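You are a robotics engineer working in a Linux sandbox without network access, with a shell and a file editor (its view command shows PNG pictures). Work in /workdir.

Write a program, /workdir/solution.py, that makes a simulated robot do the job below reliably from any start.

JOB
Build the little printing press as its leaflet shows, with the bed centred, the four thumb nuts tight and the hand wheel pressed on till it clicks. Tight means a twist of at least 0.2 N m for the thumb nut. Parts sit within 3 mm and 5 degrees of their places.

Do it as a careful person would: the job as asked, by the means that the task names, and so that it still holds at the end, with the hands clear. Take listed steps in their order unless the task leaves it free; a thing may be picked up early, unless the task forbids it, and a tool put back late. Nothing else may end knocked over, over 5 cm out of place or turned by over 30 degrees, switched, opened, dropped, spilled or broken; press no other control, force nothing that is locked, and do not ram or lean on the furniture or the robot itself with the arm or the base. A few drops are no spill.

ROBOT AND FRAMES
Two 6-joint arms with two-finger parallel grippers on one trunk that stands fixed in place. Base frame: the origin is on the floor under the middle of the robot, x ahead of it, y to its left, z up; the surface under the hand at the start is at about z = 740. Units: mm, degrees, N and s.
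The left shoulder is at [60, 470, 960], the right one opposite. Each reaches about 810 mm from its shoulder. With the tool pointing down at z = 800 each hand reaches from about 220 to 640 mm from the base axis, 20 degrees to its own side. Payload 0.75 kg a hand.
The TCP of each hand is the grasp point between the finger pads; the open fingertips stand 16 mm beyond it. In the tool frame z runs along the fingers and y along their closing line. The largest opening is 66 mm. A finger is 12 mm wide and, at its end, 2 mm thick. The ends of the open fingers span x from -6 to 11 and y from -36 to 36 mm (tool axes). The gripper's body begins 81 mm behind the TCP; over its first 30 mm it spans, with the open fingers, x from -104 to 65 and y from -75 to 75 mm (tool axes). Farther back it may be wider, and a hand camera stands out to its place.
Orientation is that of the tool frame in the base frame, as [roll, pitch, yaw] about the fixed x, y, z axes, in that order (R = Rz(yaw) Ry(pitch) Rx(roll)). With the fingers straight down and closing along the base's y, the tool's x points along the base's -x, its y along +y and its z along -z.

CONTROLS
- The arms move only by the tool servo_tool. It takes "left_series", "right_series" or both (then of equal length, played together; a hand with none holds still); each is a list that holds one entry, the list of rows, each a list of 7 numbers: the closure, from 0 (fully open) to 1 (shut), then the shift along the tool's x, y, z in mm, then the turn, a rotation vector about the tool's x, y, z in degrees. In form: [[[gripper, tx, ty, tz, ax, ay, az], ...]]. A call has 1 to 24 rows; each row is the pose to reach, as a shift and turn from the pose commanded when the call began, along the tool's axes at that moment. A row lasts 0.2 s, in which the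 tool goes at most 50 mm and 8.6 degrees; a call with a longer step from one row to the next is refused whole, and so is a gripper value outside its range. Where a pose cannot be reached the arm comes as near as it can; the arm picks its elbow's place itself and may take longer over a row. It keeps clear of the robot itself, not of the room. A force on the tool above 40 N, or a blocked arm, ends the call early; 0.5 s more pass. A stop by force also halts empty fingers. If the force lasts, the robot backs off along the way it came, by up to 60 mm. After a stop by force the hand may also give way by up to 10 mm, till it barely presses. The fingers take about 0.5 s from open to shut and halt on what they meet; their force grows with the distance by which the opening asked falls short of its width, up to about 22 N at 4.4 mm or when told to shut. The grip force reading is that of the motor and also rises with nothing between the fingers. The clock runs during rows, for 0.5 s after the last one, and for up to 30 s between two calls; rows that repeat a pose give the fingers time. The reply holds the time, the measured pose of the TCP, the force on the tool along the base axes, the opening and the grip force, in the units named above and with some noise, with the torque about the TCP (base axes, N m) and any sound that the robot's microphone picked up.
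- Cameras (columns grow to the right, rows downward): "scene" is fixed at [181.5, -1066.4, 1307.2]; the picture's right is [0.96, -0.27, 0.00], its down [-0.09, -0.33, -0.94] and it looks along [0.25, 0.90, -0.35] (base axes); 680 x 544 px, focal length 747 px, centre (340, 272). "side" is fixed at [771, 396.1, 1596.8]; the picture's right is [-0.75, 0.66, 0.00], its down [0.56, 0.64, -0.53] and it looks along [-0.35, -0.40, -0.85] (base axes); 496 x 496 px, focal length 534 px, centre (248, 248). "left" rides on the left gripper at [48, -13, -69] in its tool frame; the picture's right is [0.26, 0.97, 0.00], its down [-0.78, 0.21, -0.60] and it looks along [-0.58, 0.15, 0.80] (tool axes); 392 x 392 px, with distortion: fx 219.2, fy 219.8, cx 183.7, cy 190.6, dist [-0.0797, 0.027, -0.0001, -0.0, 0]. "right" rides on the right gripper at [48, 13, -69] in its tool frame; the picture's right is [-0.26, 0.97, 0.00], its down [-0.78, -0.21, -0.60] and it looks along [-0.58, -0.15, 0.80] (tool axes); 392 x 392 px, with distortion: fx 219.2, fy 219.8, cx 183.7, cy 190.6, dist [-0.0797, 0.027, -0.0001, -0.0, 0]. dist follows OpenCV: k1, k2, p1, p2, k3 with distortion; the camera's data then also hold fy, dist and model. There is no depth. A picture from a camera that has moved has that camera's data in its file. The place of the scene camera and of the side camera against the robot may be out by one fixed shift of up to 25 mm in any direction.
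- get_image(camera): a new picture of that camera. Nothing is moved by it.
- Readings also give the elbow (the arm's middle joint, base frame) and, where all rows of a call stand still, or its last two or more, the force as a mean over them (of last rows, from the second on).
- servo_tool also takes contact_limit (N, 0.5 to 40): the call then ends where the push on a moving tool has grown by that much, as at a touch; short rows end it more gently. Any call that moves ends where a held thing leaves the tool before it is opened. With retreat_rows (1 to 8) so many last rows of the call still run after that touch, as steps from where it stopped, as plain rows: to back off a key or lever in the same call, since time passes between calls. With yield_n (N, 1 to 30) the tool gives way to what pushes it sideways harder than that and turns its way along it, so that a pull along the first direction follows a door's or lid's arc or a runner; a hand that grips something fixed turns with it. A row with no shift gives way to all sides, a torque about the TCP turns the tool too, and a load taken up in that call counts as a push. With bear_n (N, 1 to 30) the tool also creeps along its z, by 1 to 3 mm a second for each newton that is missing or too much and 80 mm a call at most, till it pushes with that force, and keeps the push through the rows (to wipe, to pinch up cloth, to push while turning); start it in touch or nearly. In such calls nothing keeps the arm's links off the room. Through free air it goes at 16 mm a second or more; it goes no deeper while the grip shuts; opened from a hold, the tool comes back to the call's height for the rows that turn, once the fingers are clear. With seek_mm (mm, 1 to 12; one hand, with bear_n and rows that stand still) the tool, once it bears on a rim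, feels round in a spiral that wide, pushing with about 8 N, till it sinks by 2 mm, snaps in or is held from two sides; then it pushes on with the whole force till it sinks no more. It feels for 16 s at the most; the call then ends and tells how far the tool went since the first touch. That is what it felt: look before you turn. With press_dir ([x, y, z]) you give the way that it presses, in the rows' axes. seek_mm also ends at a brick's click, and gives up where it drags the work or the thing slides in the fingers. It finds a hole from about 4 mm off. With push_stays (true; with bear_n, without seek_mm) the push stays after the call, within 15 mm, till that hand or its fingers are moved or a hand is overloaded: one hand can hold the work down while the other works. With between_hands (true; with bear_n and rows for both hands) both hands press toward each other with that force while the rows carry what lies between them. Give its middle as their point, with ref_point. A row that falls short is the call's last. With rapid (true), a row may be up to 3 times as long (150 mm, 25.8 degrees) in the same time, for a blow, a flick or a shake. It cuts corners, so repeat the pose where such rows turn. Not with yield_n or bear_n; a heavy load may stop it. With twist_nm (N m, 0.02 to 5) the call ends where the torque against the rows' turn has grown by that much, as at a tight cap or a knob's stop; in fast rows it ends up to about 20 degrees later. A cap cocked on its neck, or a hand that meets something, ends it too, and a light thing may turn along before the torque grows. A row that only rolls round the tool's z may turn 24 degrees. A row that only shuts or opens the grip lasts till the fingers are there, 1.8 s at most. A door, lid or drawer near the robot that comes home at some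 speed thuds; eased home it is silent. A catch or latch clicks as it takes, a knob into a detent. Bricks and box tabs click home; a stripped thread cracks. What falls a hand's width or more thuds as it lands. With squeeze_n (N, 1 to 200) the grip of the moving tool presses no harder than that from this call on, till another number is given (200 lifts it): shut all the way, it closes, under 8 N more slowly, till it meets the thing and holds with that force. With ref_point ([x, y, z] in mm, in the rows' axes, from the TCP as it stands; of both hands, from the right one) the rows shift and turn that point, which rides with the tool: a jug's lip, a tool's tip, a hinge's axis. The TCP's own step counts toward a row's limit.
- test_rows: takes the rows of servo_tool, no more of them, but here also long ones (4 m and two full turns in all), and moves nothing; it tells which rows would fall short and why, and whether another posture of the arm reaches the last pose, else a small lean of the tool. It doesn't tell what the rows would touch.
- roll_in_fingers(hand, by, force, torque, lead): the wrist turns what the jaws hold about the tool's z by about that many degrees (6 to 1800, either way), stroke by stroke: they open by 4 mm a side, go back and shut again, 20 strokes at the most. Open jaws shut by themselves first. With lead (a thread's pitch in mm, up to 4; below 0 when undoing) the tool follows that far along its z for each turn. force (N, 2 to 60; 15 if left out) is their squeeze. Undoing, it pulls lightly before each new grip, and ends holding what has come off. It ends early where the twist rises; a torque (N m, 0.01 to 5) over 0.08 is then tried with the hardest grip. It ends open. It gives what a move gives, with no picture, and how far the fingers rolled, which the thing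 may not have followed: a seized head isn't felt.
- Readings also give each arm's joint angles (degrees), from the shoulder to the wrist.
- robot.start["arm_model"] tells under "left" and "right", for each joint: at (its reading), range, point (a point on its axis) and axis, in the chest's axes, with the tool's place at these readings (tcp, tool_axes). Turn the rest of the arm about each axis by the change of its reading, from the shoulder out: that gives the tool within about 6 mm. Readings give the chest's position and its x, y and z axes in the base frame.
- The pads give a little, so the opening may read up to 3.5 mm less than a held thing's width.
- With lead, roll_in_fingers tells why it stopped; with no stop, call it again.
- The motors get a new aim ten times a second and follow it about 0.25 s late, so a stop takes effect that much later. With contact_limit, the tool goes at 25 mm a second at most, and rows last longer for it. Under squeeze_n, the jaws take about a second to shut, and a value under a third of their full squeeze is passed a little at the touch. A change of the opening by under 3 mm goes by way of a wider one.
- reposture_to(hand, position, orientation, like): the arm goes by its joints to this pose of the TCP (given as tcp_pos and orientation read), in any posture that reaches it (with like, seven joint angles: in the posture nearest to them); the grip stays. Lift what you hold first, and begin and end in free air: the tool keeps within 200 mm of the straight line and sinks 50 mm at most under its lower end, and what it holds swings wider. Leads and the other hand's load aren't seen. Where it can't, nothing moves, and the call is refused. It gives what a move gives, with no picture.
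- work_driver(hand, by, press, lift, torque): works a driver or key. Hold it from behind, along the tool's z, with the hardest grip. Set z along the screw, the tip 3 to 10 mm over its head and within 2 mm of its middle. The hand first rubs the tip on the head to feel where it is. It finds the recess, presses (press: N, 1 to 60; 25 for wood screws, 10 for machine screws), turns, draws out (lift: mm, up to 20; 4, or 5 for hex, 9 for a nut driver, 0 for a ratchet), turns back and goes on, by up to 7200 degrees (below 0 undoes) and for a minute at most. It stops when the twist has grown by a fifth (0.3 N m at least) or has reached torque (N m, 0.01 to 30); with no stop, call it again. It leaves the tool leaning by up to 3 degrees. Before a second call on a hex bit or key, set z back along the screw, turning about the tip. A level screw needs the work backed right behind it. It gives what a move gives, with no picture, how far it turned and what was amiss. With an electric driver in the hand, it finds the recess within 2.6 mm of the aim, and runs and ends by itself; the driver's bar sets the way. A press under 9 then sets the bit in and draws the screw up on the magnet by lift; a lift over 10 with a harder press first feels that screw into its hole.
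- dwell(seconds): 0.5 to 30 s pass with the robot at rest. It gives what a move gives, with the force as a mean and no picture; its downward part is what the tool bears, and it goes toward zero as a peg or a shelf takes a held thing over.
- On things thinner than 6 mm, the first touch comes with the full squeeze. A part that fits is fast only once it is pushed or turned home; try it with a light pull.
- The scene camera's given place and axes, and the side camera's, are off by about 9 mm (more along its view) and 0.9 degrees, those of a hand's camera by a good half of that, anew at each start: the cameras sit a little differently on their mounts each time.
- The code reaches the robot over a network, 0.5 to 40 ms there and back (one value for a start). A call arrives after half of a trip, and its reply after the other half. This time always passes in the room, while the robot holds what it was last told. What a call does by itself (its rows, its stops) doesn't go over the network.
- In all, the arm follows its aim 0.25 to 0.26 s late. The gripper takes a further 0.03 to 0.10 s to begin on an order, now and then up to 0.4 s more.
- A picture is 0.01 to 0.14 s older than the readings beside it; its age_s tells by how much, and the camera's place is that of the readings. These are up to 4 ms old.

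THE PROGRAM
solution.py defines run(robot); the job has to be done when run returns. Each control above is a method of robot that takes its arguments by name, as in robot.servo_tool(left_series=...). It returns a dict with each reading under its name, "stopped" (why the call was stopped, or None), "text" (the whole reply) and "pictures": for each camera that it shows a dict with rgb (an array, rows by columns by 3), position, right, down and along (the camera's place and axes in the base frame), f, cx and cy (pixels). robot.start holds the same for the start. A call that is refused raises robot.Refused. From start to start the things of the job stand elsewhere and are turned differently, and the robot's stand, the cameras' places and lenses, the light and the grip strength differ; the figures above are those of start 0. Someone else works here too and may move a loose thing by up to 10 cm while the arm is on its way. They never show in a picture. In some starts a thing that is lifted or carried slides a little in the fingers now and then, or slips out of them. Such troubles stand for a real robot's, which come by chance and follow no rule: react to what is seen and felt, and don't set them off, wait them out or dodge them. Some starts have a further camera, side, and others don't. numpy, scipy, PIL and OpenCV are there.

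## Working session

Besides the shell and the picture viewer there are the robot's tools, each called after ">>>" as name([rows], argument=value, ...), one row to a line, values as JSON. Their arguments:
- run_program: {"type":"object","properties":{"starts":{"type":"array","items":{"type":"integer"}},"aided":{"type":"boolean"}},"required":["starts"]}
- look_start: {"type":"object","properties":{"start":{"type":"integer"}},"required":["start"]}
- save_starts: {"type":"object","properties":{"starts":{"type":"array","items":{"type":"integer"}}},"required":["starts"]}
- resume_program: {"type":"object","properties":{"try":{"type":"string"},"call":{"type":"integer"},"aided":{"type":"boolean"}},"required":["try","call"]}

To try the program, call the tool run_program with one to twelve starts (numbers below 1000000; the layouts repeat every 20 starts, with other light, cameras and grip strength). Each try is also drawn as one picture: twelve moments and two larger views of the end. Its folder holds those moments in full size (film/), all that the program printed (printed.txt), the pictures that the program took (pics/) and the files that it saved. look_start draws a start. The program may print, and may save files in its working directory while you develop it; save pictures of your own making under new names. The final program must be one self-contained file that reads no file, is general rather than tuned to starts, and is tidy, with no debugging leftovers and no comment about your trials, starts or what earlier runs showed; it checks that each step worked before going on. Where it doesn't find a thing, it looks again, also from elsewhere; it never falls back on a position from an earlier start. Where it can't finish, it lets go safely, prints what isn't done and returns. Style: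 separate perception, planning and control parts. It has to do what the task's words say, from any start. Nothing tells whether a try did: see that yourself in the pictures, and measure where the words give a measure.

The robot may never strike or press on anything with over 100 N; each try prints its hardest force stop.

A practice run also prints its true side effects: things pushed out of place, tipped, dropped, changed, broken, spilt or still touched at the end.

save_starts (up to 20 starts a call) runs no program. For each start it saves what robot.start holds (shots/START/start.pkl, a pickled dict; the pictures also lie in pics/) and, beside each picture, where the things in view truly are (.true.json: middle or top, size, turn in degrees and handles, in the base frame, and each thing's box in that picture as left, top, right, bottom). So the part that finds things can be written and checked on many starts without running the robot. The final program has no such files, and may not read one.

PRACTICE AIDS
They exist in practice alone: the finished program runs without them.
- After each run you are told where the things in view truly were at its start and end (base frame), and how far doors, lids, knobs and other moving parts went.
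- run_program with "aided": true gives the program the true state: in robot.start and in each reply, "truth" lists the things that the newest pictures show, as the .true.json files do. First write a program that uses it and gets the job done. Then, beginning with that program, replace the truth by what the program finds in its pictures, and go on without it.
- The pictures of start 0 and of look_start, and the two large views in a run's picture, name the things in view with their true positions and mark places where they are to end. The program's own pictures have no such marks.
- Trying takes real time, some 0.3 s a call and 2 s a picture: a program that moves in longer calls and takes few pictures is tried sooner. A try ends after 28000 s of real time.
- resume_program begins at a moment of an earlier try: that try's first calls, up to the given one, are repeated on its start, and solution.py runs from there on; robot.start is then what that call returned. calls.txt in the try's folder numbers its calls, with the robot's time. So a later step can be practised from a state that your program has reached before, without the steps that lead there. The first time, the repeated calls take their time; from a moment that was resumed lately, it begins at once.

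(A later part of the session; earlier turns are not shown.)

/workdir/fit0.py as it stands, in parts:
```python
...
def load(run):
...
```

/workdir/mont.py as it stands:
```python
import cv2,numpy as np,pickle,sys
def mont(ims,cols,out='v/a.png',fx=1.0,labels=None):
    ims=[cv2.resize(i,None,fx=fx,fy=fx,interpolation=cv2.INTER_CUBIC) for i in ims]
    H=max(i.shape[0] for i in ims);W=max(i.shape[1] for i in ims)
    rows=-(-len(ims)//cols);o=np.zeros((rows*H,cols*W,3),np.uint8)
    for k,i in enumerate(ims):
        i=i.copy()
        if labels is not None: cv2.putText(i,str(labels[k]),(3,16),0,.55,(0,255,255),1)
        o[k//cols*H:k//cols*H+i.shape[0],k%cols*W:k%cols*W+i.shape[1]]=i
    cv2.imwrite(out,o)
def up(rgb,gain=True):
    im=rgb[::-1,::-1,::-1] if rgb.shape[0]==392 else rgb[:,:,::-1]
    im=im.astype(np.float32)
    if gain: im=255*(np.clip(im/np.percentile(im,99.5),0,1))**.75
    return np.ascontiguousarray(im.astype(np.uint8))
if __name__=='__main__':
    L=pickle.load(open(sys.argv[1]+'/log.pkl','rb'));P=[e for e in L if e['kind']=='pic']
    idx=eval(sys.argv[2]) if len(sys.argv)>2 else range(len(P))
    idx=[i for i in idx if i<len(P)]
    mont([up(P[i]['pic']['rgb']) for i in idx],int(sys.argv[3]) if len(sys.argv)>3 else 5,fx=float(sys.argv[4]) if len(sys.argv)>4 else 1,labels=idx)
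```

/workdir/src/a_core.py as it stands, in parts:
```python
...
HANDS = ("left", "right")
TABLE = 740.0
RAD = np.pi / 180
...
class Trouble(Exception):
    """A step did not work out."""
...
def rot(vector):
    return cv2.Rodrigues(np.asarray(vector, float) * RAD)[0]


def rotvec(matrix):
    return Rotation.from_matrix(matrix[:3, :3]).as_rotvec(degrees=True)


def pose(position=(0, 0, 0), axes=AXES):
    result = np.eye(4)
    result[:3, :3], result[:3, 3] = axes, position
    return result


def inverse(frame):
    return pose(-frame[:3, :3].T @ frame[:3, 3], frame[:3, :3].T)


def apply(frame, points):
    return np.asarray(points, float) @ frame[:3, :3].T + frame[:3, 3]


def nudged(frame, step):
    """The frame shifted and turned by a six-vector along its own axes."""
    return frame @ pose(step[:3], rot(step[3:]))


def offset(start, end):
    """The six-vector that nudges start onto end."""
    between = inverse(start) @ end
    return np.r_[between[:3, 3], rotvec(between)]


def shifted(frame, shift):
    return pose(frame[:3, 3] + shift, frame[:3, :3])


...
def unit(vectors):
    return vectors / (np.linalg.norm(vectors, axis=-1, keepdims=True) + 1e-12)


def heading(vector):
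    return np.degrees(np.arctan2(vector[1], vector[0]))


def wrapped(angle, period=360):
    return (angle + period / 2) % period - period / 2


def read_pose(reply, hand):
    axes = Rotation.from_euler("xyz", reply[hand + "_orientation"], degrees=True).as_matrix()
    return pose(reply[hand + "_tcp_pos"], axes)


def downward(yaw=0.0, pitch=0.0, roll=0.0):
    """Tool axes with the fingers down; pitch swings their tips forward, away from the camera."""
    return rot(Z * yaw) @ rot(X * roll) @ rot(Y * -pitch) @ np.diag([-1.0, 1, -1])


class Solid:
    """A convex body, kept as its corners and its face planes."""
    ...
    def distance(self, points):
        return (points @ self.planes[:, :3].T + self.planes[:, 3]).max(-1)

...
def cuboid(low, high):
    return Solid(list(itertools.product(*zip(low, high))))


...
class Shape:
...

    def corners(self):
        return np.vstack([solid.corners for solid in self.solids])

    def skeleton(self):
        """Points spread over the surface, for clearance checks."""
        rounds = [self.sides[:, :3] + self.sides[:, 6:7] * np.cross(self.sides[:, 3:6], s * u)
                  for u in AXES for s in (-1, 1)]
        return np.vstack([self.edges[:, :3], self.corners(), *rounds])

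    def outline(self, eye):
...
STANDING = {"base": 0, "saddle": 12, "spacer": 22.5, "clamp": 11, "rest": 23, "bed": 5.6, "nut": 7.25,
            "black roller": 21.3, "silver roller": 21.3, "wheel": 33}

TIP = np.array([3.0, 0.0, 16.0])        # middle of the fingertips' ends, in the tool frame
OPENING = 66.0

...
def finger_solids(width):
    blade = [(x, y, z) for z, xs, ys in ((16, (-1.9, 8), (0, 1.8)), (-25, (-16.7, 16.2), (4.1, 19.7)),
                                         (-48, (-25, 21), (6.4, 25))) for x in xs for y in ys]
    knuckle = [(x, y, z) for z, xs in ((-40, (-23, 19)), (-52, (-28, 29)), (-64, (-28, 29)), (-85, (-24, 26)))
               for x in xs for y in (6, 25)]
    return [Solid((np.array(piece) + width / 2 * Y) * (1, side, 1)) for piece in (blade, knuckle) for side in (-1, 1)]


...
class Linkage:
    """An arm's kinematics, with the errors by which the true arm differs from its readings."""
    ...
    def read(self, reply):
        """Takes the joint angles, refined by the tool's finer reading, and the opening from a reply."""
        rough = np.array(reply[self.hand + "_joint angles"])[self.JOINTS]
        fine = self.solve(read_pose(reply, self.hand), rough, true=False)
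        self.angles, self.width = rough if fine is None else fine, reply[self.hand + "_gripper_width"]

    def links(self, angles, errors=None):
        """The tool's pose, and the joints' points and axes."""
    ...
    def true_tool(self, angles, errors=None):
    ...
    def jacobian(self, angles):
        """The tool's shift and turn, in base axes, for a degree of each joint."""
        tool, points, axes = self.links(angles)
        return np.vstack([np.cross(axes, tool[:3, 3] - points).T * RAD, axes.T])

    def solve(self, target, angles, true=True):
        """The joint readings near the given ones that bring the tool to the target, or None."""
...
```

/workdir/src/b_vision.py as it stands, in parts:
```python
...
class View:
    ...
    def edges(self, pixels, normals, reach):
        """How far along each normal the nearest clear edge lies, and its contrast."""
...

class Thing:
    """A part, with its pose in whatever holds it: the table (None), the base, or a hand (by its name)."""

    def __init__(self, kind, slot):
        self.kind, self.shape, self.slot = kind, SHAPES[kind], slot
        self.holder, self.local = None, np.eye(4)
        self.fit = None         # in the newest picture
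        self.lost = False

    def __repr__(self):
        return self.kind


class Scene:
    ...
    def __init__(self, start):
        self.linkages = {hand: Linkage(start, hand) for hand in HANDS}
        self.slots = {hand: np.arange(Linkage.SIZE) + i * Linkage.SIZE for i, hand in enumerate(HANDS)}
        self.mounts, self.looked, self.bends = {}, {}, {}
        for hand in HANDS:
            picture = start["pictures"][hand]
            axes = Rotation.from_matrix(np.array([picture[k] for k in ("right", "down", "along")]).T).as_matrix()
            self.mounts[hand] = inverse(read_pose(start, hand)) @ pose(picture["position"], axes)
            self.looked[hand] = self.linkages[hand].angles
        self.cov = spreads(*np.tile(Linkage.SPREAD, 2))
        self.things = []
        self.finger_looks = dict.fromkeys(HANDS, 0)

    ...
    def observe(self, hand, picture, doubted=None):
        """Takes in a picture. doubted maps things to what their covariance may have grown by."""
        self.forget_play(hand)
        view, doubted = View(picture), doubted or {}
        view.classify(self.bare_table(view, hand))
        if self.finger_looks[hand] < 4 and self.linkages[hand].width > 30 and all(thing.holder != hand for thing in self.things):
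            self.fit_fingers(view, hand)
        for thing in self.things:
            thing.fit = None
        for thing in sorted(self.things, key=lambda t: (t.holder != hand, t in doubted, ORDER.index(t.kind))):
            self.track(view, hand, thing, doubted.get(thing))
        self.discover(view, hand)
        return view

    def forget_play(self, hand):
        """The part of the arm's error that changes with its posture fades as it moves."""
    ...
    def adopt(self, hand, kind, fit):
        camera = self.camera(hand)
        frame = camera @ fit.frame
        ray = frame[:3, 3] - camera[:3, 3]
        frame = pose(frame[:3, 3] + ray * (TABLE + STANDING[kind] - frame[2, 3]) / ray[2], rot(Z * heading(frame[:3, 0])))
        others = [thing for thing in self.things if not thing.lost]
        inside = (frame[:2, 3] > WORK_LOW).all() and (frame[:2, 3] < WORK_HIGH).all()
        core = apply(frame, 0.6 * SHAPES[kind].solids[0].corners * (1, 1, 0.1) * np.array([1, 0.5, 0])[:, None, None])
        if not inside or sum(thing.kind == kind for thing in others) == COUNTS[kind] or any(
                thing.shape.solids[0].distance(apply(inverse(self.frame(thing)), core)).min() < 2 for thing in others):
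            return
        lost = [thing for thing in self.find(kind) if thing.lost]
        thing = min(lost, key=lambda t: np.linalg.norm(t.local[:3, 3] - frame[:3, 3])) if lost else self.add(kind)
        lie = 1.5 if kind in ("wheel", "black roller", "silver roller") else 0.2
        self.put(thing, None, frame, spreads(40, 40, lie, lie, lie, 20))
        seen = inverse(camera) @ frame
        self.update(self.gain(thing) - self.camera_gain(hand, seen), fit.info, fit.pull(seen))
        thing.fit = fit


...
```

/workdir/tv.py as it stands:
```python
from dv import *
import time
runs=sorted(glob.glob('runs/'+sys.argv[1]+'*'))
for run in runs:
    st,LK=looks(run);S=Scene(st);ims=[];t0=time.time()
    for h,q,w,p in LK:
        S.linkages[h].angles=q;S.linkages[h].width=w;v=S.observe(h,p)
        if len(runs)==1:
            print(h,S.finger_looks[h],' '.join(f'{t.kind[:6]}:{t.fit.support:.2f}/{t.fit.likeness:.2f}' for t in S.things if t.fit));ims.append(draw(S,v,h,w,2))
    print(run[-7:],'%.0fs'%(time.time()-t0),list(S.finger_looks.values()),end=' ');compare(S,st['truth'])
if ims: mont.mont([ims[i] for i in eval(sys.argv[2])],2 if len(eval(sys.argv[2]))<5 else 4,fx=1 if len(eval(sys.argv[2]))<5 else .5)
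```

```bash
cd /workdir; python3 tv.py 012 "range(8)" | cut -c1-330; python3 tv.py 012_start54 "[0,1,2,3,5,6,7,8]" | cut -c1-250
```

```text
start44 10s [4, 4] shift [ 7.9  0.  -0. ] rms 0.8 bad [] missing ['saddle', 'black roller', 'silver roller']
start45 10s [4, 4] shift [-1.8 -1.3 -0. ] rms 0.8 bad [] missing ['silver roller']
start47 11s [4, 4] shift [ 5.7 15.4  0. ] rms 2.4 bad [('nut', [3.8, 2.3, 0.0], -0.2), ('saddle', [-2.3, -2.0, -0.1], 0.3), ('clamp', [4.2, -2.6, -0.5], 1.8), ('spacer', [2.6, -0.2, 0.4], 1.5), ('base', [-3.4, 0.8, 0.1], 0.3), ('nut', [1.8, 2.4, 0.1], -0.2), ('bed', [-0.7, 3.5, -0.5], 1.0)] missing ['black roller']
start48 11s [4, 4] shift [-4.  -0.9  0. ] rms 0.5 bad [('black roller', [-1.9, -17.2, 2.3], 0.1)] missing []
start49 10s [4, 4] shift [ 6.7  7.5 -0. ] rms 1.1 bad [('spacer?', [269.1, -71.9, 0.0], -83.8)] missing ['silver roller']
start52 9s [4, 4] shift [ 0.1 -4.4  0. ] rms 0.5 bad [] missing ['black roller', 'silver roller']
start53 10s [4, 4] shift [-1.9 -3.1  0. ] rms 0.9 bad [('spacer', [0.9, -0.7, 0.2], 3.0), ('bed', [9.1, -57.1, -0.4], 0.2)] missing ['silver roller']
start54 9s [4, 4] shift [ 7.3 13.7  0. ] rms 1.6 bad [('saddle', [2.2, -1.4, 0.1], 0.7), ('bed', [-0.2, 3.4, -0.1], 1.1)] missing []
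start57 9s [4, 4] shift [ 3.2 -0.6 -0. ] rms 0.8 bad [] missing ['silver roller']
start58 11s [4, 4] shift [-3.  -1.6 -0. ] rms 0.7 bad [('black roller', [-1.9, -1.3, 1.6], 4.3)] missing []
left 1 base:0.89/0.82 nut:0.86/0.87 clamp:1.00/0.63 saddle:1.00/0.61 spacer:0.93/0.45
left 2 base:0.95/0.77 nut:0.83/0.83 clamp:1.00/0.53 saddle:0.90/0.53 spacer:0.97/0.52 nut:0.83/0.87
left 3 base:1.00/0.83 nut:0.96/0.74 nut:0.90/0.79 bed:0.95/0.58
left 4 base:1.00/0.77 clamp:0.99/0.65 spacer:1.00/0.80 nut:0.87/0.80 bed:0.95/0.56 rest:0.97/0.70
left 4 nut:0.88/0.86 spacer:0.93/0.64 nut:0.87/0.87 bed:0.99/0.53 rest:0.95/0.69
right 1 base:0.92/0.71 wheel:0.91/0.70 nut:0.89/0.84 rest:0.99/0.66 nut:0.78/0.83 saddle:0.92/0.66 spacer:0.99/0.52 black :0.86/0.34
right 2 base:0.83/0.76 wheel:0.82/0.65 nut:0.87/0.80 rest:1.00/0.64 nut:0.80/0.69 saddle:0.66/0.60 spacer:0.98/0.48 black :0.80/0.43 clamp:0.99/0.71 silver:0.78/0.43
right 3 base:1.00/0.85 wheel:0.82/0.63 nut:0.85/0.84 nut:0.90/0.78 black :0.88/0.46 silver:0.77/0.31
right 4 nut:0.71/0.79 rest:0.98/0.77 nut:0.75/0.76 clamp:1.00/0.50
right 4 wheel:0.74/0.70 rest:0.95/0.63 clamp:1.00/0.72
start54 11s [4, 4] shift [ 7.3 13.7  0. ] rms 1.6 bad [('saddle', [2.2, -1.4, 0.1], 0.7), ('bed', [-0.2, 3.4, -0.1], 1.1)] missing []
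```

View /workdir/v/a.png

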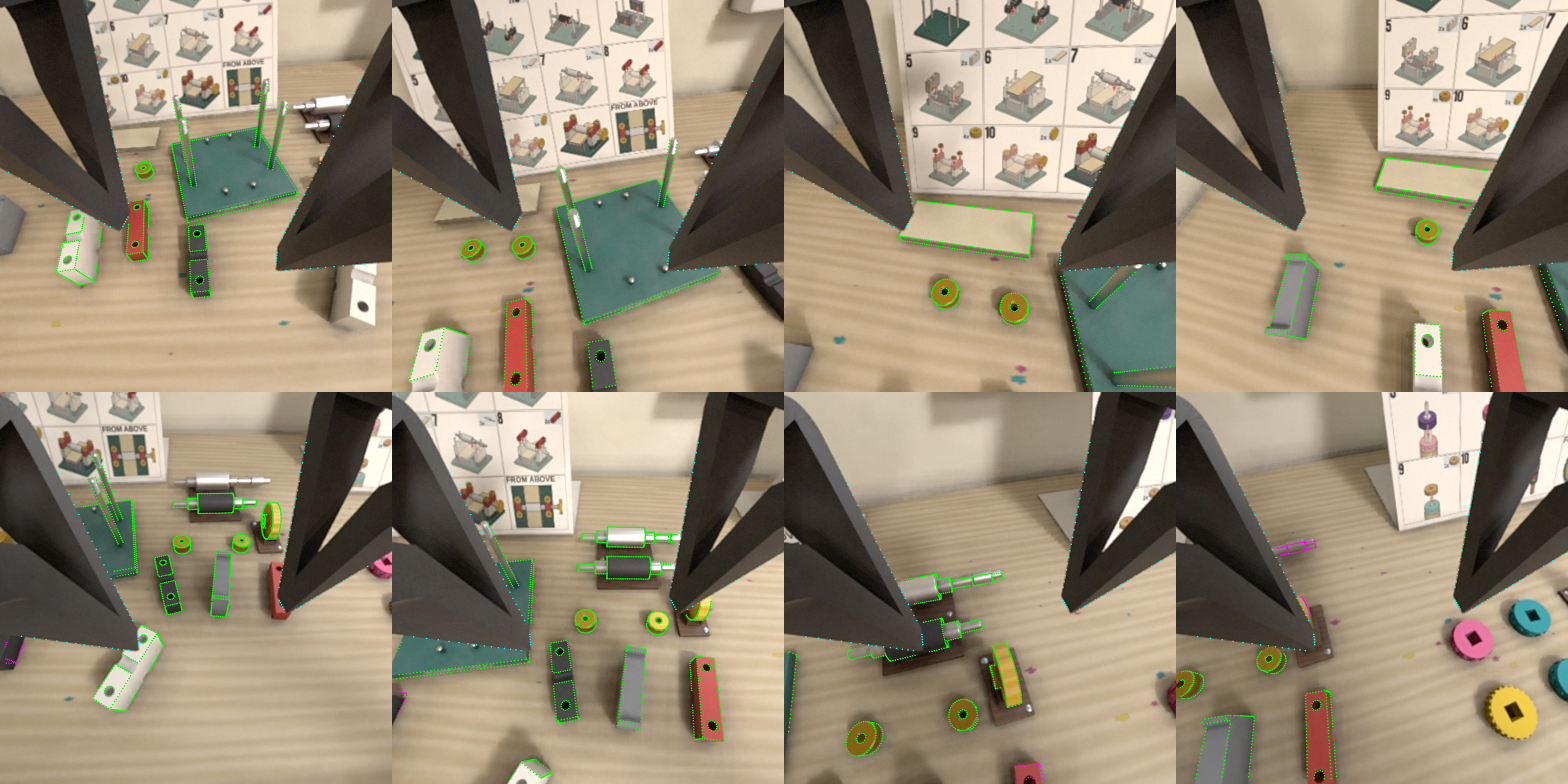

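```bash
cd /workdir
python3 - <<'E'
from dv import *
L=pickle.load(open('runs/012_start54/log.pkl','rb'))
st=L[0][2]
for h in HANDS:
    K=Linkage(st,h);print(K.limits.tolist(),K.home,K.shoulder,K.wrist);print(K.axes)
print(L[2][2]['text'][-900:]);print(L[2][2].keys())
p=[r for n,k,r in L if n=='get_image'][0]['pictures']['left'];print({k:v for k,v in p.items() if k!='rgb'})
E
python3 - <<'E'
import pickle,cv2,numpy as np
from mont import *
L=pickle.load(open('runs/003_start0/log.pkl','rb'));P=[e for e in L if e['kind']=='pic']
mont([up(P[i]['pic']['rgb']) for i in range(23,47)],6,fx=.66,labels=list(range(23,47)))
E
```

```text
[[-175.0, 175.0], [-104.0, 70.0], [2.0, 178.0], [-175.0, 175.0], [-105.0, 126.0], [-175.0, 175.0]] [50.31  7.48 76.86  0.   96.51 50.08] [ 59.91 470.12 960.1 ] [  -0.09   -0.02 -199.82]
[[ 0.    0.   -1.  ]
 [ 0.77  0.64  0.  ]
 [ 0.77  0.64  0.  ]
 [-0.64  0.77 -0.1 ]
 [ 0.77  0.64  0.  ]
 [ 0.01 -0.01  1.  ]]
[[-175.0, 175.0], [-104.0, 70.0], [2.0, 178.0], [-175.0, 175.0], [-105.0, 126.0], [-175.0, 175.0]] [51.48 13.9  81.13  0.19 85.82 51.2 ] [  60.29 -469.88  960.1 ] [  -0.11   -0.01 -199.72]
[[ 0.    0.    1.  ]
 [-0.78  0.62  0.  ]
 [-0.78  0.62  0.  ]
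 [ 0.62  0.78 -0.09]
 [-0.78  0.62  0.  ]
 [-0.01 -0.01 -1.  ]]
clock: 4.2
left_tcp_pos: [339.3, 109.4, 930.9]
left_orientation: [-180.0, -5.1, 165.1]
left_force: [1.2, -0.8, 5.3]
left_moment: [0.23, 0.07, -0.02]
left_gripper_width: 66.1
left_gripper_force: 0.0
left_joint angles: [50.9, 25.0, 0.0, 79.9, 3.1, 79.4, 35.3]
left_elbow: [172.9, 329.9, 1207.0]
right_tcp_pos: [229.7, -380.0, 982.4]
right_orientation: [179.0, 10.9, 179.8]
right_force: [5.2, 4.4, 3.1]
right_moment: [-0.05, 0.24, -0.09]
right_gripper_width: 65.9
right_gripper_force: 0.1
right_joint angles: [33.3, -37.9, 0.0, 138.4, -5.5, 69.9, 34.8]
right_elbow: [-53.0, -545.8, 1232.7]
left joints allow a turn about the tool's z of: [210.0, -140.0]
chest position: [0.1, 0.1, 960.1]
chest axes: [[1.0, 0.0, 0.0], [0.0, 1.0, 0.0], [0.0, 0.0, 1.0]]
dict_keys(['stopped', 'text', 'clock', 'left_tcp_pos', 'left_orientation', 'left_force', 'left_moment', 'left_gripper_width', 'left_gripper_force', 'left_joint angles', 'left_elbow', 'right_tcp_pos', 'right_orientation', 'right_force', 'right_moment', 'right_gripper_width', 'right_gripper_force', 'right_joint angles', 'right_elbow', "left joints allow a turn about the tool's z of", 'chest position', 'chest axes', 'truth', 'pictures'])
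{'position': array([ 296.5,  107.1, 1004. ]), 'right': array([0.  , 1.  , 0.02]), 'down': array([ 0.85, -0.01,  0.52]), 'along': array([ 0.52,  0.02, -0.85]), 'f': 219.2, 'cx': 183.7, 'cy': 190.6, 'fy': 219.8, 'dist': array([-0.08,  0.03, -0.  , -0.  ,  0.  ]), 'model': 'radial', 'age_s': 0.021}
```

View /workdir/v/a.png

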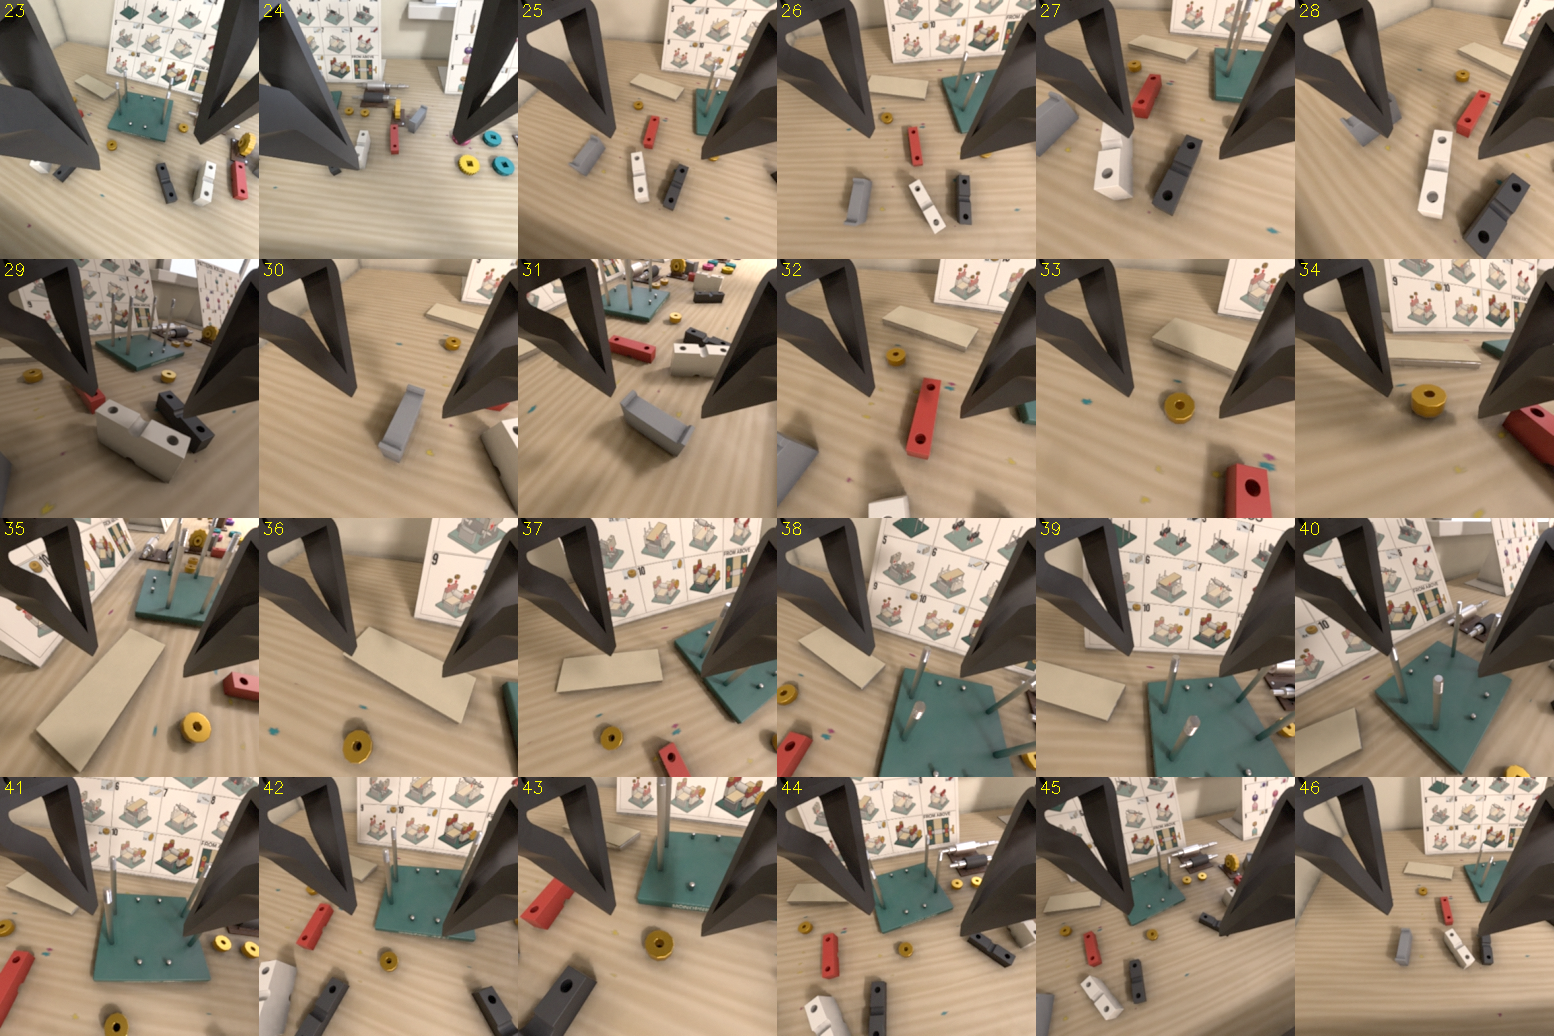

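```bash
cd /workdir; python3 - <<'E'
import pickle,cv2,numpy as np
from mont import *
L=pickle.load(open('runs/003_start0/log.pkl','rb'));P=[e for e in L if e['kind']=='pic']
mont([up(P[i]['pic']['rgb']) for i in range(5,23)],6,fx=.66,labels=list(range(5,23)))
E
```

```text
(no output)
```

View /workdir/v/a.png

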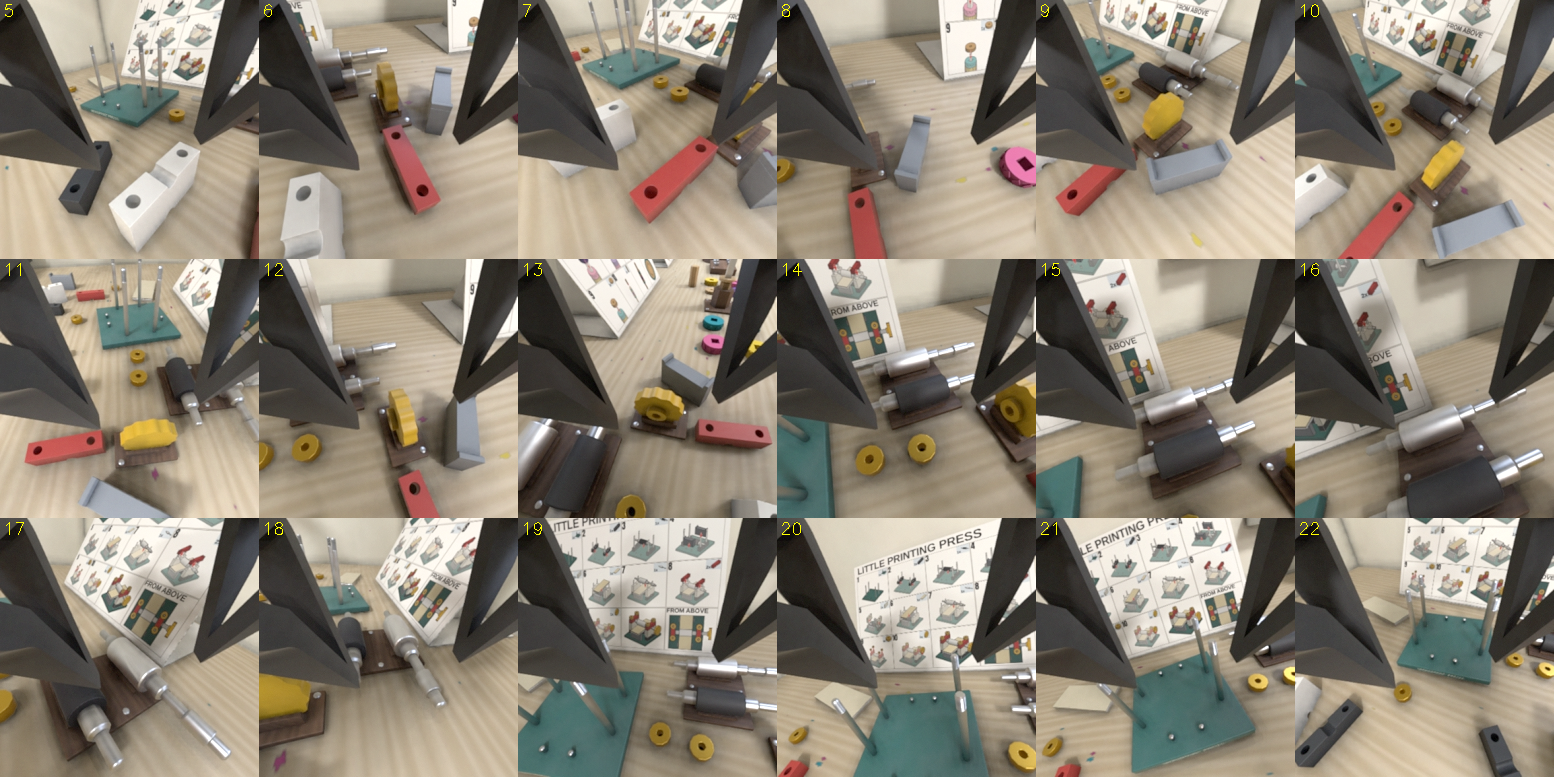

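```bash
cd /workdir; cat > src/c_plan.py <<'E'


# ======================================================================================================
# Planning
# ======================================================================================================

SIDE = {"left": 1, "right": -1}
STRETCH = 596.0                         # the wrist's greatest useful distance from its shoulder
BODY = [cuboid((-28, -75, -135), (28, 75, -81)), cuboid((-104, -25, -135), (0, 25, -81)),
        cuboid((-45, -45, -250), (45, 45, -135))]
CAMERA = cuboid((-21, -21, -24), (21, 21, 1))

# How a kind is held: its width between the pads, the room left at each side, the fingertips' height in it.
Hold = collections.namedtuple("Hold", "width room tip")
HOLDS = {"saddle": Hold(20, 8, 1), "spacer": Hold(20, 8, 11), "clamp": Hold(20, 8, 0), "rest": Hold(20, 8, 5),
         "nut": Hold(26, 7, -2.5), "bed": Hold(58, 4, -2.6), "wheel": Hold(55, 5.5, -4),
         "black roller": Hold(32, 5, -5), "silver roller": Hold(32, 5, -5)}

Plan = collections.namedtuple("Plan", "cost grasp pick_turn place_turn")


def symmetries(kind):
    """The turns that leave a kind of part as it is."""
    if kind == "nut":
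        return [pose(axes=rot(Z * turn)) for turn in range(0, 360, 15)]
    flips = (0,) if kind in ("silver roller", "wheel") else (0, 180)
    rolls = range(0, 360, 6) if kind in ROUND else (0,)
    return [pose(axes=rot(Z * flip) @ rot(Y * roll)) for flip in flips for roll in rolls]


def grasps(kind):
    """Tool poses in a part's frame, each with a cost: the pads close along the part's x."""
    shifts = {"bed": (0, -20, -35), "black roller": (0, -8, 8, -14, 14), "silver roller": (0, -8, 8, -14, 14)}
    yaws = (90, -90) if kind in ("silver roller", "wheel") else (90,)
    for yaw, pitch, shift in itertools.product(yaws, (0, 8, 16, 24, 32, 40, 48, -10, -20), shifts.get(kind, (0,))):
        axes = downward(yaw, pitch)
        tip = np.array([0, shift, HOLDS[kind].tip + 4 * abs(np.sin(pitch * RAD))])
        yield abs(pitch) / 16 + abs(shift) / 15, pose(tip - axes @ TIP, axes)


class Planner:
    """Finds reachable, collision-free poses and routes in the scene as it is believed to be."""

    def __init__(self, scene):
        self.scene = scene

    def obstacles(self, *besides):
        """Each standing thing's solids, the way into its frame, and points on it."""
        result = []
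        for thing in self.scene.things:
            if thing not in besides and thing.holder not in HANDS and not thing.lost:
                frame = self.scene.frame(thing)
                result.append((thing.shape.solids, inverse(frame), apply(frame, thing.shape.skeleton)))
        return result

    def solids(self, hand, width, load=None):
        extra = [Solid(apply(load.local, solid.corners)) for solid in load.shape.solids] if load else []
        return finger_solids(width) + BODY + [Solid(apply(self.scene.mounts[hand], CAMERA.corners))] + extra

    @staticmethod
    def gap(solids, tool, obstacles):
        """The least distance between solids that ride with the tool and the obstacles, and their lowest point."""
        corners, way, least = apply(tool, np.vstack([solid.corners for solid in solids])), inverse(tool), 60.0
        low, high = corners.min(0) - 40, corners.max(0) + 40
        for others, into, points in obstacles:
            points = points[(points > low).all(1) & (points < high).all(1)]
            if len(points):
                points, inner = apply(way, points), apply(into, corners)
                least = min(least, *(solid.distance(points).min() for solid in solids),
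                            *(other.distance(inner).min() for other in others))
        return least, corners[:, 2].min()

    def posture(self, hand, tool):
        """Joint readings, well within their limits and with the wrist unflipped, for a pose of the tool, or None."""
        linkage = self.scene.linkages[hand]
        if linkage.stretch(tool) > STRETCH + 6:
            return None
        bearing = heading(apply(tool, linkage.wrist) - linkage.shoulder)
        yaw = wrapped(heading(np.cross(tool[:3, 1], Z)) - bearing)
        angles = linkage.solve(tool, [-SIDE[hand] * bearing, 20, 75, 0, 70, SIDE[hand] * yaw])
        if angles is None or (np.abs(angles - linkage.limits.mean(1)) > np.ptp(linkage.limits, axis=1) / 2 - 5).any():
            return None
        return angles if abs(angles[3]) < 100 and angles[4] > 10 else None

    def strain(self, hand, tool):
        """A quick guess at how awkward a pose is for the arm."""
        linkage = self.scene.linkages[hand]
        stretch, outward = linkage.stretch(tool), unit((tool[:3, 3] - linkage.shoulder) * (1, 1, 0))
        if not 200 < stretch < STRETCH or tool[2, 2] > -0.45:
            return np.inf
        twist = wrapped(heading(np.cross(tool[:3, 1], Z)) - heading(outward))
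        lean = np.linalg.norm(tool[:2, 2]) + abs(np.cross(tool[:3, 2], outward)[2])
        return (max(stretch - 545, 0) / 28) ** 2 + (twist / 90) ** 2 + lean

    def best_turn(self, hand, frame, grasp, kind, obstacles, floor):
        """The cost of the best of the tool poses that hold a part at this frame by this grasp, and its turn."""
        hold = HOLDS[kind]
        solids = self.solids(hand, hold.width + 2 * hold.room)
        options = sorted(((self.strain(hand, frame @ turn @ grasp), turn) for turn in symmetries(kind)),
                         key=lambda option: option[0])
        best = np.inf, None
        for strain, turn in options[:14]:
            tool = frame @ turn @ grasp
            if strain >= best[0]:
                break
            gaps, lows = zip(*(self.gap(solids, shifted(tool, Z * rise), obstacles) for rise in (0, 15, 35)))
            cost = strain + (max(11 - min(gaps), 0) / 4) ** 2
            if min(gaps) > 1.5 and lows[0] > floor and cost < best[0] and self.posture(hand, tool) is not None:
                best = cost, turn
        return best

    def transfer(self, hand, thing, goal, upright=False):
        """The best grasp for taking a thing from where it is to the goal, or None."""
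        obstacles, best = self.obstacles(thing), None
        frame = self.scene.frame(thing)
        floor = TABLE + (5.5 if thing.kind in ROUND and frame[2, 3] > TABLE + 18.5 else 1.5)
        for cost, grasp in sorted(grasps(thing.kind), key=lambda option: option[0]):
            if best and cost > best.cost or upright and cost > 0:
                break
            pick_cost, pick_turn = self.best_turn(hand, frame, grasp, thing.kind, obstacles, floor)
            if pick_turn is not None:
                place_cost, place_turn = self.best_turn(hand, goal, grasp, thing.kind, obstacles, TABLE + 1.5)
                if place_turn is not None and (not best or cost + pick_cost + place_cost < best.cost):
                    best = Plan(cost + pick_cost + place_cost, grasp, pick_turn, place_turn)
        return best

    def within_reach(self, hand, tool):
        """The pose, drawn toward the shoulder if it is too far from it."""
        linkage = self.scene.linkages[hand]
        inward = unit((linkage.shoulder - apply(tool, linkage.wrist)) * (1, 1, 0))
        while linkage.stretch(tool) > STRETCH and tool[2, 3] < 1200:
            tool = shifted(tool, 3 * inward)
        return tool

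    def route(self, hand, target, load=None):
        """Joint-space waypoints that go up, across as low as is safe, and down to the target."""
        linkage, obstacles = self.scene.linkages[hand], self.obstacles()
        solids, ends = self.solids(hand, linkage.width, load), (self.scene.frame(hand), self.within_reach(hand, target))
        goal = self.posture(hand, ends[1])
        if goal is None:
            raise Trouble(f"the {hand} arm cannot reach {target[:3, 3].round()}")
        margin = 20 if np.linalg.norm(ends[0][:2, 3] - ends[1][:2, 3]) > 30 else 8
        for level in np.arange(min(end[2, 3] for end in ends), 1060, 12):
            lifted = [self.within_reach(hand, shifted(end, Z * max(level - end[2, 3], 0))) for end in ends]
            knots = [linkage.solve(tool, near) for tool, near in zip(lifted, (linkage.angles, goal))]
            if knots[0] is None or knots[1] is None:
                continue
            count = int(np.abs(knots[1] - knots[0]).max() / 2.5) + 2
            checks = (self.gap(solids, linkage.true_tool(angles), obstacles) for angles in np.linspace(*knots, count))
            if all(gap > margin and low > TABLE + margin + 5 for gap, low in checks):
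                return self.leg(linkage, ends[0], lifted[0], linkage.angles)[1:] + self.leg(linkage, lifted[1], ends[1], goal)
        raise Trouble(f"the {hand} arm has no free way to {target[:3, 3].round()}")

    @staticmethod
    def leg(linkage, start, end, near):
        count = int(np.linalg.norm(end[:3, 3] - start[:3, 3]) / 30) + 2
        knots = [linkage.solve(pose(place, start[:3, :3]), near) for place in np.linspace(start[:3, 3], end[:3, 3], count)]
        return [knot for knot in knots if knot is not None]

    def free_places(self, hand, thing, wish, avoid=()):
        """Frames on bare table where a thing could stand with room for the fingers, the most wished-for first."""
        points = np.vstack([points[::3, :2] for _, _, points in self.obstacles(thing)] + list(avoid))
        shoulder, options = self.scene.linkages[hand].shoulder, []
        half = np.abs(thing.shape.skeleton[:, :2]).max(0)
        for x, y in itertools.product(range(215, 560, 15), range(-320, 441, 15)):
            outward = np.array([x, y]) - shoulder[:2]
            if 260 < np.linalg.norm(outward) < 545:
                axes = rot(Z * (heading(outward) / 2 - 90))
                room = np.linalg.norm((np.abs((points - (x, y)) @ axes[:2, :2]) - half).clip(0), axis=1).min()
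                if room > 22:
                    cost = np.linalg.norm(np.subtract((x, y), wish)) + 6 * max(50 - room, 0)
                    options.append((cost, pose((x, y, TABLE + LYING.get(thing.kind, STANDING[thing.kind])), axes)))
        return [frame for _, frame in sorted(options, key=lambda option: option[0])]

    def in_the_way(self, frames, shape, margin, *besides):
        """The loose things that a shape would come near as it passes through these frames."""
        def near(thing):
            points = apply(self.scene.frame(thing), thing.shape.skeleton * (1, 1, 0))
            return any(shape.solids[0].distance(apply(inverse(frame), points) * (1, 1, 0)).min() < margin for frame in frames)
        return [thing for thing in self.scene.things if thing not in besides and thing.holder is None and near(thing)]
E
cat > src/d_arm.py <<'E'


# ======================================================================================================
# Control: the arms
# ======================================================================================================

class Dropped(Trouble):
    """What a hand held has left it."""


class Rig:
    """Both arms: it plays their commands as rows, and every reply updates both."""

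    def __init__(self, robot, linkages):
        self.robot, self.reply = robot, robot.start
        self.arms = {hand: Arm(self, linkages[hand]) for hand in HANDS}

    def call(self, control, **arguments):
        self.reply = getattr(self.robot, control)(**arguments)
        for arm in self.arms.values():
            arm.linkage.read(self.reply)
        return self.reply

    def play(self, commands, **options):
        """Plays each given arm's commanded joint angles, all in step; returns why they stopped, if they did."""
        arms, steps = list(commands), []
        last = np.array([arm.command for arm in arms])
        for command in np.stack([commands[arm] for arm in arms], 1):
            count = int(max(arm.span(a, b) for arm, a, b in zip(arms, last, command)) / 45) + 1
            steps += list(np.linspace(last, command, count + 1)[1:])
            last = command
        for first in range(0, len(steps), 24):
            batch = np.array(steps[first:first + 24])
            reply = self.call("servo_tool", **options,
                              **{arm.hand + "_series": [arm.rows(batch[:, i])] for i, arm in enumerate(arms)})
            for arm, command in zip(arms, batch[-1]):
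                arm.command = command
                if "commanded pose is now" in reply["text"]:
                    arm.command, arm.sense = arm.angles, np.zeros(6)
            if "left the tool" in (reply["stopped"] or ""):
                raise Dropped("a part slipped out of the fingers")
            if reply["stopped"]:
                break
        return self.reply["stopped"]


class Arm:
    """Moves a soft arm in joint space, leading each joint by the play that its friction leaves."""

    PLAY = np.array([[-0.22, -1.3, -0.42, -0.25, -0.15, -0.18], [0.22, 0.35, 0.42, 0.25, 0.15, 0.18]])
    JERK = np.array([0.04, 0.1, 0.08, 0.05, 0.04, 0.04])

    def __init__(self, rig, linkage):
        self.rig, self.linkage, self.hand = rig, linkage, linkage.hand
        self.command = self.angles
        self.play = self.PLAY.copy()
        self.sense = np.zeros(6)
        self.closure = 0.0

    @property
    def angles(self):
        return self.linkage.angles

    @property
    def tool(self):
        return self.linkage.true_tool(self.angles)

    def span(self, start, end):
        """The length of a move between two postures, with turns counted as lengths."""
        change = offset(self.linkage.links(start)[0], self.linkage.links(end)[0])
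        return max(np.linalg.norm(change[:3]), 5.5 * np.linalg.norm(change[3:]))

    def rows(self, commands):
        origin = self.linkage.links(self.command)[0]
        return [[self.closure, *offset(origin, self.linkage.links(command)[0]).tolist()] for command in commands]

    def reach(self, target, near=None):
        angles = self.linkage.solve(target, self.angles if near is None else near)
        if angles is None:
            raise Trouble(f"the {self.hand} arm cannot reach {target[:3, 3].round()}")
        return angles

    def lead(self, path):
        """The commands that draw the joints through these readings."""
        here, command, commands = self.angles, self.command, []
        for goal in path:
            moving = np.abs(goal - here) > 0.025
            self.sense = np.where(moving, np.sign(goal - here), self.sense)
            command = np.where(moving, goal + np.where(self.sense > 0, self.play[1], self.play[0]), command)
            here = np.where(moving, goal, here)
            commands.append(command)
        return commands

    def follow(self, path, free=True, **options):
        """Goes through these readings. In free air, what the joints fall short by corrects their play."""
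        before, commands = self.angles, self.lead(path)
        moved = (np.array(commands) != self.command).any(0)
        stopped = self.rig.play({self: commands}, **options)
        if free and not stopped:
            stuck = np.abs(self.angles - before) < 0.02
            short = moved * ((path[-1] - self.angles).clip(-0.6, 0.6) * 0.8 + stuck * self.sense * self.JERK)
            self.play += short * np.where([self.sense < 0, self.sense > 0], 1, 0.4)
            usual, middle = np.ptp(self.PLAY, axis=0), self.play.mean(0)
            half = (self.play[1] - self.play[0]).clip(0.5 * usual, 1.6 * usual) / 2
            self.play = np.array([middle - half, middle + half])
        return stopped

    def sweep(self, waypoints, speed=30.0):
        """Goes through joint-space waypoints, easing in and out."""
        knots = np.array([self.angles, *waypoints])
        marks = np.cumsum([0] + [self.span(a, b) + 1e-6 for a, b in zip(knots, knots[1:])])
        count = int(marks[-1] / speed) + 3
        pace = np.minimum(np.arange(1, count + 1), np.arange(count, 0, -1)).clip(None, 2.5) ** 1.5
        stations = np.cumsum(pace) / pace.sum() * marks[-1]
        if self.follow(np.array([np.interp(stations, marks, joint) for joint in knots.T]).T):
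            raise Trouble(f"the {self.hand} arm was stopped on its way: {self.rig.reply['stopped']}")

    def straight(self, target, count):
        """Postures along the straight way to a pose of the true tool."""
        start, path = self.tool, [self.angles]
        for share in np.linspace(0, 1, count + 1)[1:]:
            path.append(self.reach(nudged(start, share * offset(start, target)), path[-1]))
        return path[1:]

    def line(self, target, step=10.0, free=True, **options):
        count = int(self.span(self.angles, self.reach(target)) / step) + 1
        return self.follow(self.straight(target, count), free, **options)

    def settle(self, target, slack, point=(0, 0, 0), tries=4):
        """Trims the joints that help most till a point of the tool is within slack (base axes) of its aim."""
        weights = 1 / np.array(slack, float)
        for attempt in range(tries + 1):
            tool = self.tool
            miss = weights * np.r_[apply(target, point) - apply(tool, point), rotvec(target @ inverse(tool))]
            if np.abs(miss).max() < 1 or attempt == tries:
                return np.abs(miss).max()
            effect = self.linkage.jacobian(self.angles)
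            effect[:3] += np.cross(effect[3:].T, tool[:3, :3] @ point).T * RAD
            effect *= weights[:, None]
            choices = []
            for used in list(itertools.product((0, 1), repeat=6))[1:]:
                step = np.linalg.lstsq(effect * used, miss, rcond=1e-9)[0]
                risk = self.JERK * used * np.where(step * self.sense > 0, 1, 2)
                choices.append((((miss - effect @ step) ** 2).sum() + ((effect * risk) ** 2).sum(), tuple(step)))
            if self.follow([self.angles + min(choices)[1]]):
                return np.inf

    def grip(self, width, **options):
        self.closure = float(np.clip(1 - width / OPENING, 0, 1))
        return self.rig.play({self: [self.command]}, **options)
E
python3 - <<'E'
a=open('/workdir/src/a_core.py').read()
a=a.replace('''    def corners(self):
        return np.vstack([solid.corners for solid in self.solids])

    def skeleton(self):
        """Points spread over the surface, for clearance checks."""
        rounds = [self.sides[:, :3] + self.sides[:, 6:7] * np.cross(self.sides[:, 3:6], s * u)
                  for u in AXES for s in (-1, 1)]
        return np.vstack([self.edges[:, :3], self.corners(), *rounds])
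''','''    @functools.cached_property
    def skeleton(self):
        """Points spread over the surface, for clearance checks."""
        rounds = [self.sides[::2, :3] + self.sides[::2, 6:7] * np.cross(self.sides[::2, 3:6], s * u)
                  for u in AXES for s in (-1, 1)]
        return np.vstack([self.edges[::2, :3], *(solid.corners for solid in self.solids), *rounds])
''')
a=a.replace('''"black roller": 21.3, "silver roller": 21.3, "wheel": 33}
''','''"black roller": 21.3, "silver roller": 21.3, "wheel": 33}
LYING = {"black roller": 16, "silver roller": 16, "wheel": 27.5}        # off their stands
ROUND = tuple(LYING)
''')
open('/workdir/src/a_core.py','w').write(a)
b=open('/workdir/src/b_vision.py').read()
b=b.replace('''1.5 if kind in ("wheel", "black roller", "silver roller") else 0.2''','''1.5 if kind in ROUND else 0.2''')
b=b.replace('''        self.forget_play(hand)
        view, doubted''','''        linkage = self.linkages[hand]
        linkage.angles = linkage.solve(camera_pose(picture) @ inverse(self.mounts[hand]), linkage.angles, true=False)
        self.forget_play(hand)
        view, doubted''')
b=b.replace('''            picture = start["pictures"][hand]
            axes = Rotation.from_matrix(np.array([picture[k] for k in ("right", "down", "along")]).T).as_matrix()
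            self.mounts[hand] = inverse(read_pose(start, hand)) @ pose(picture["position"], axes)
''','''            self.mounts[hand] = inverse(read_pose(start, hand)) @ camera_pose(start["pictures"][hand])
''')
b=b.replace('''class Thing:''','''def camera_pose(picture):
    axes = np.array([picture[name] for name in ("right", "down", "along")]).T
    return pose(picture["position"], Rotation.from_matrix(axes).as_matrix())


class Thing:''')
open('/workdir/src/b_vision.py','w').write(b)
E
python3 - <<'E'
import pickle,numpy as np
L=pickle.load(open('/workdir/runs/012_start54/log.pkl','rb'))
p=[r for n,k,r in L if n=='get_image'][0]['pictures']['left'];print(p['position'].tolist(),p['right'].tolist(),L[2][2]['left_orientation'],L[2][2]['left_tcp_pos'])
print(L[2][2]['text'][:300])
E
grep -h -i -o ".\{80\}left the tool.\{80\}" -r runs/*/printed.txt runs/*/calls.txt | head -3; cat runs/012_start54/calls.txt | head -5
```

```text
[296.5, 107.1, 1004.0] [0.0024, 0.9997, 0.0239] [-180.0, -5.1, 165.1] [339.3, 109.4, 930.9]
clock: 4.2
left_tcp_pos: [339.3, 109.4, 930.9]
left_orientation: [-180.0, -5.1, 165.1]
left_force: [1.2, -0.8, 5.3]
left_moment: [0.23, 0.07, -0.02]
left_gripper_width: 66.1
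left_gripper_force: 0.0
left_joint angles: [50.9, 25.0, 0.0, 79.9, 3.1, 79.4, 35.3]
left_elbow: [172.9, 329.9, 1207.0]
right_t
1 2.4 s servo_tool
2 4.2 s servo_tool
3 4.2 s get_image
4 5.7 s servo_tool
5 5.7 s get_image
```

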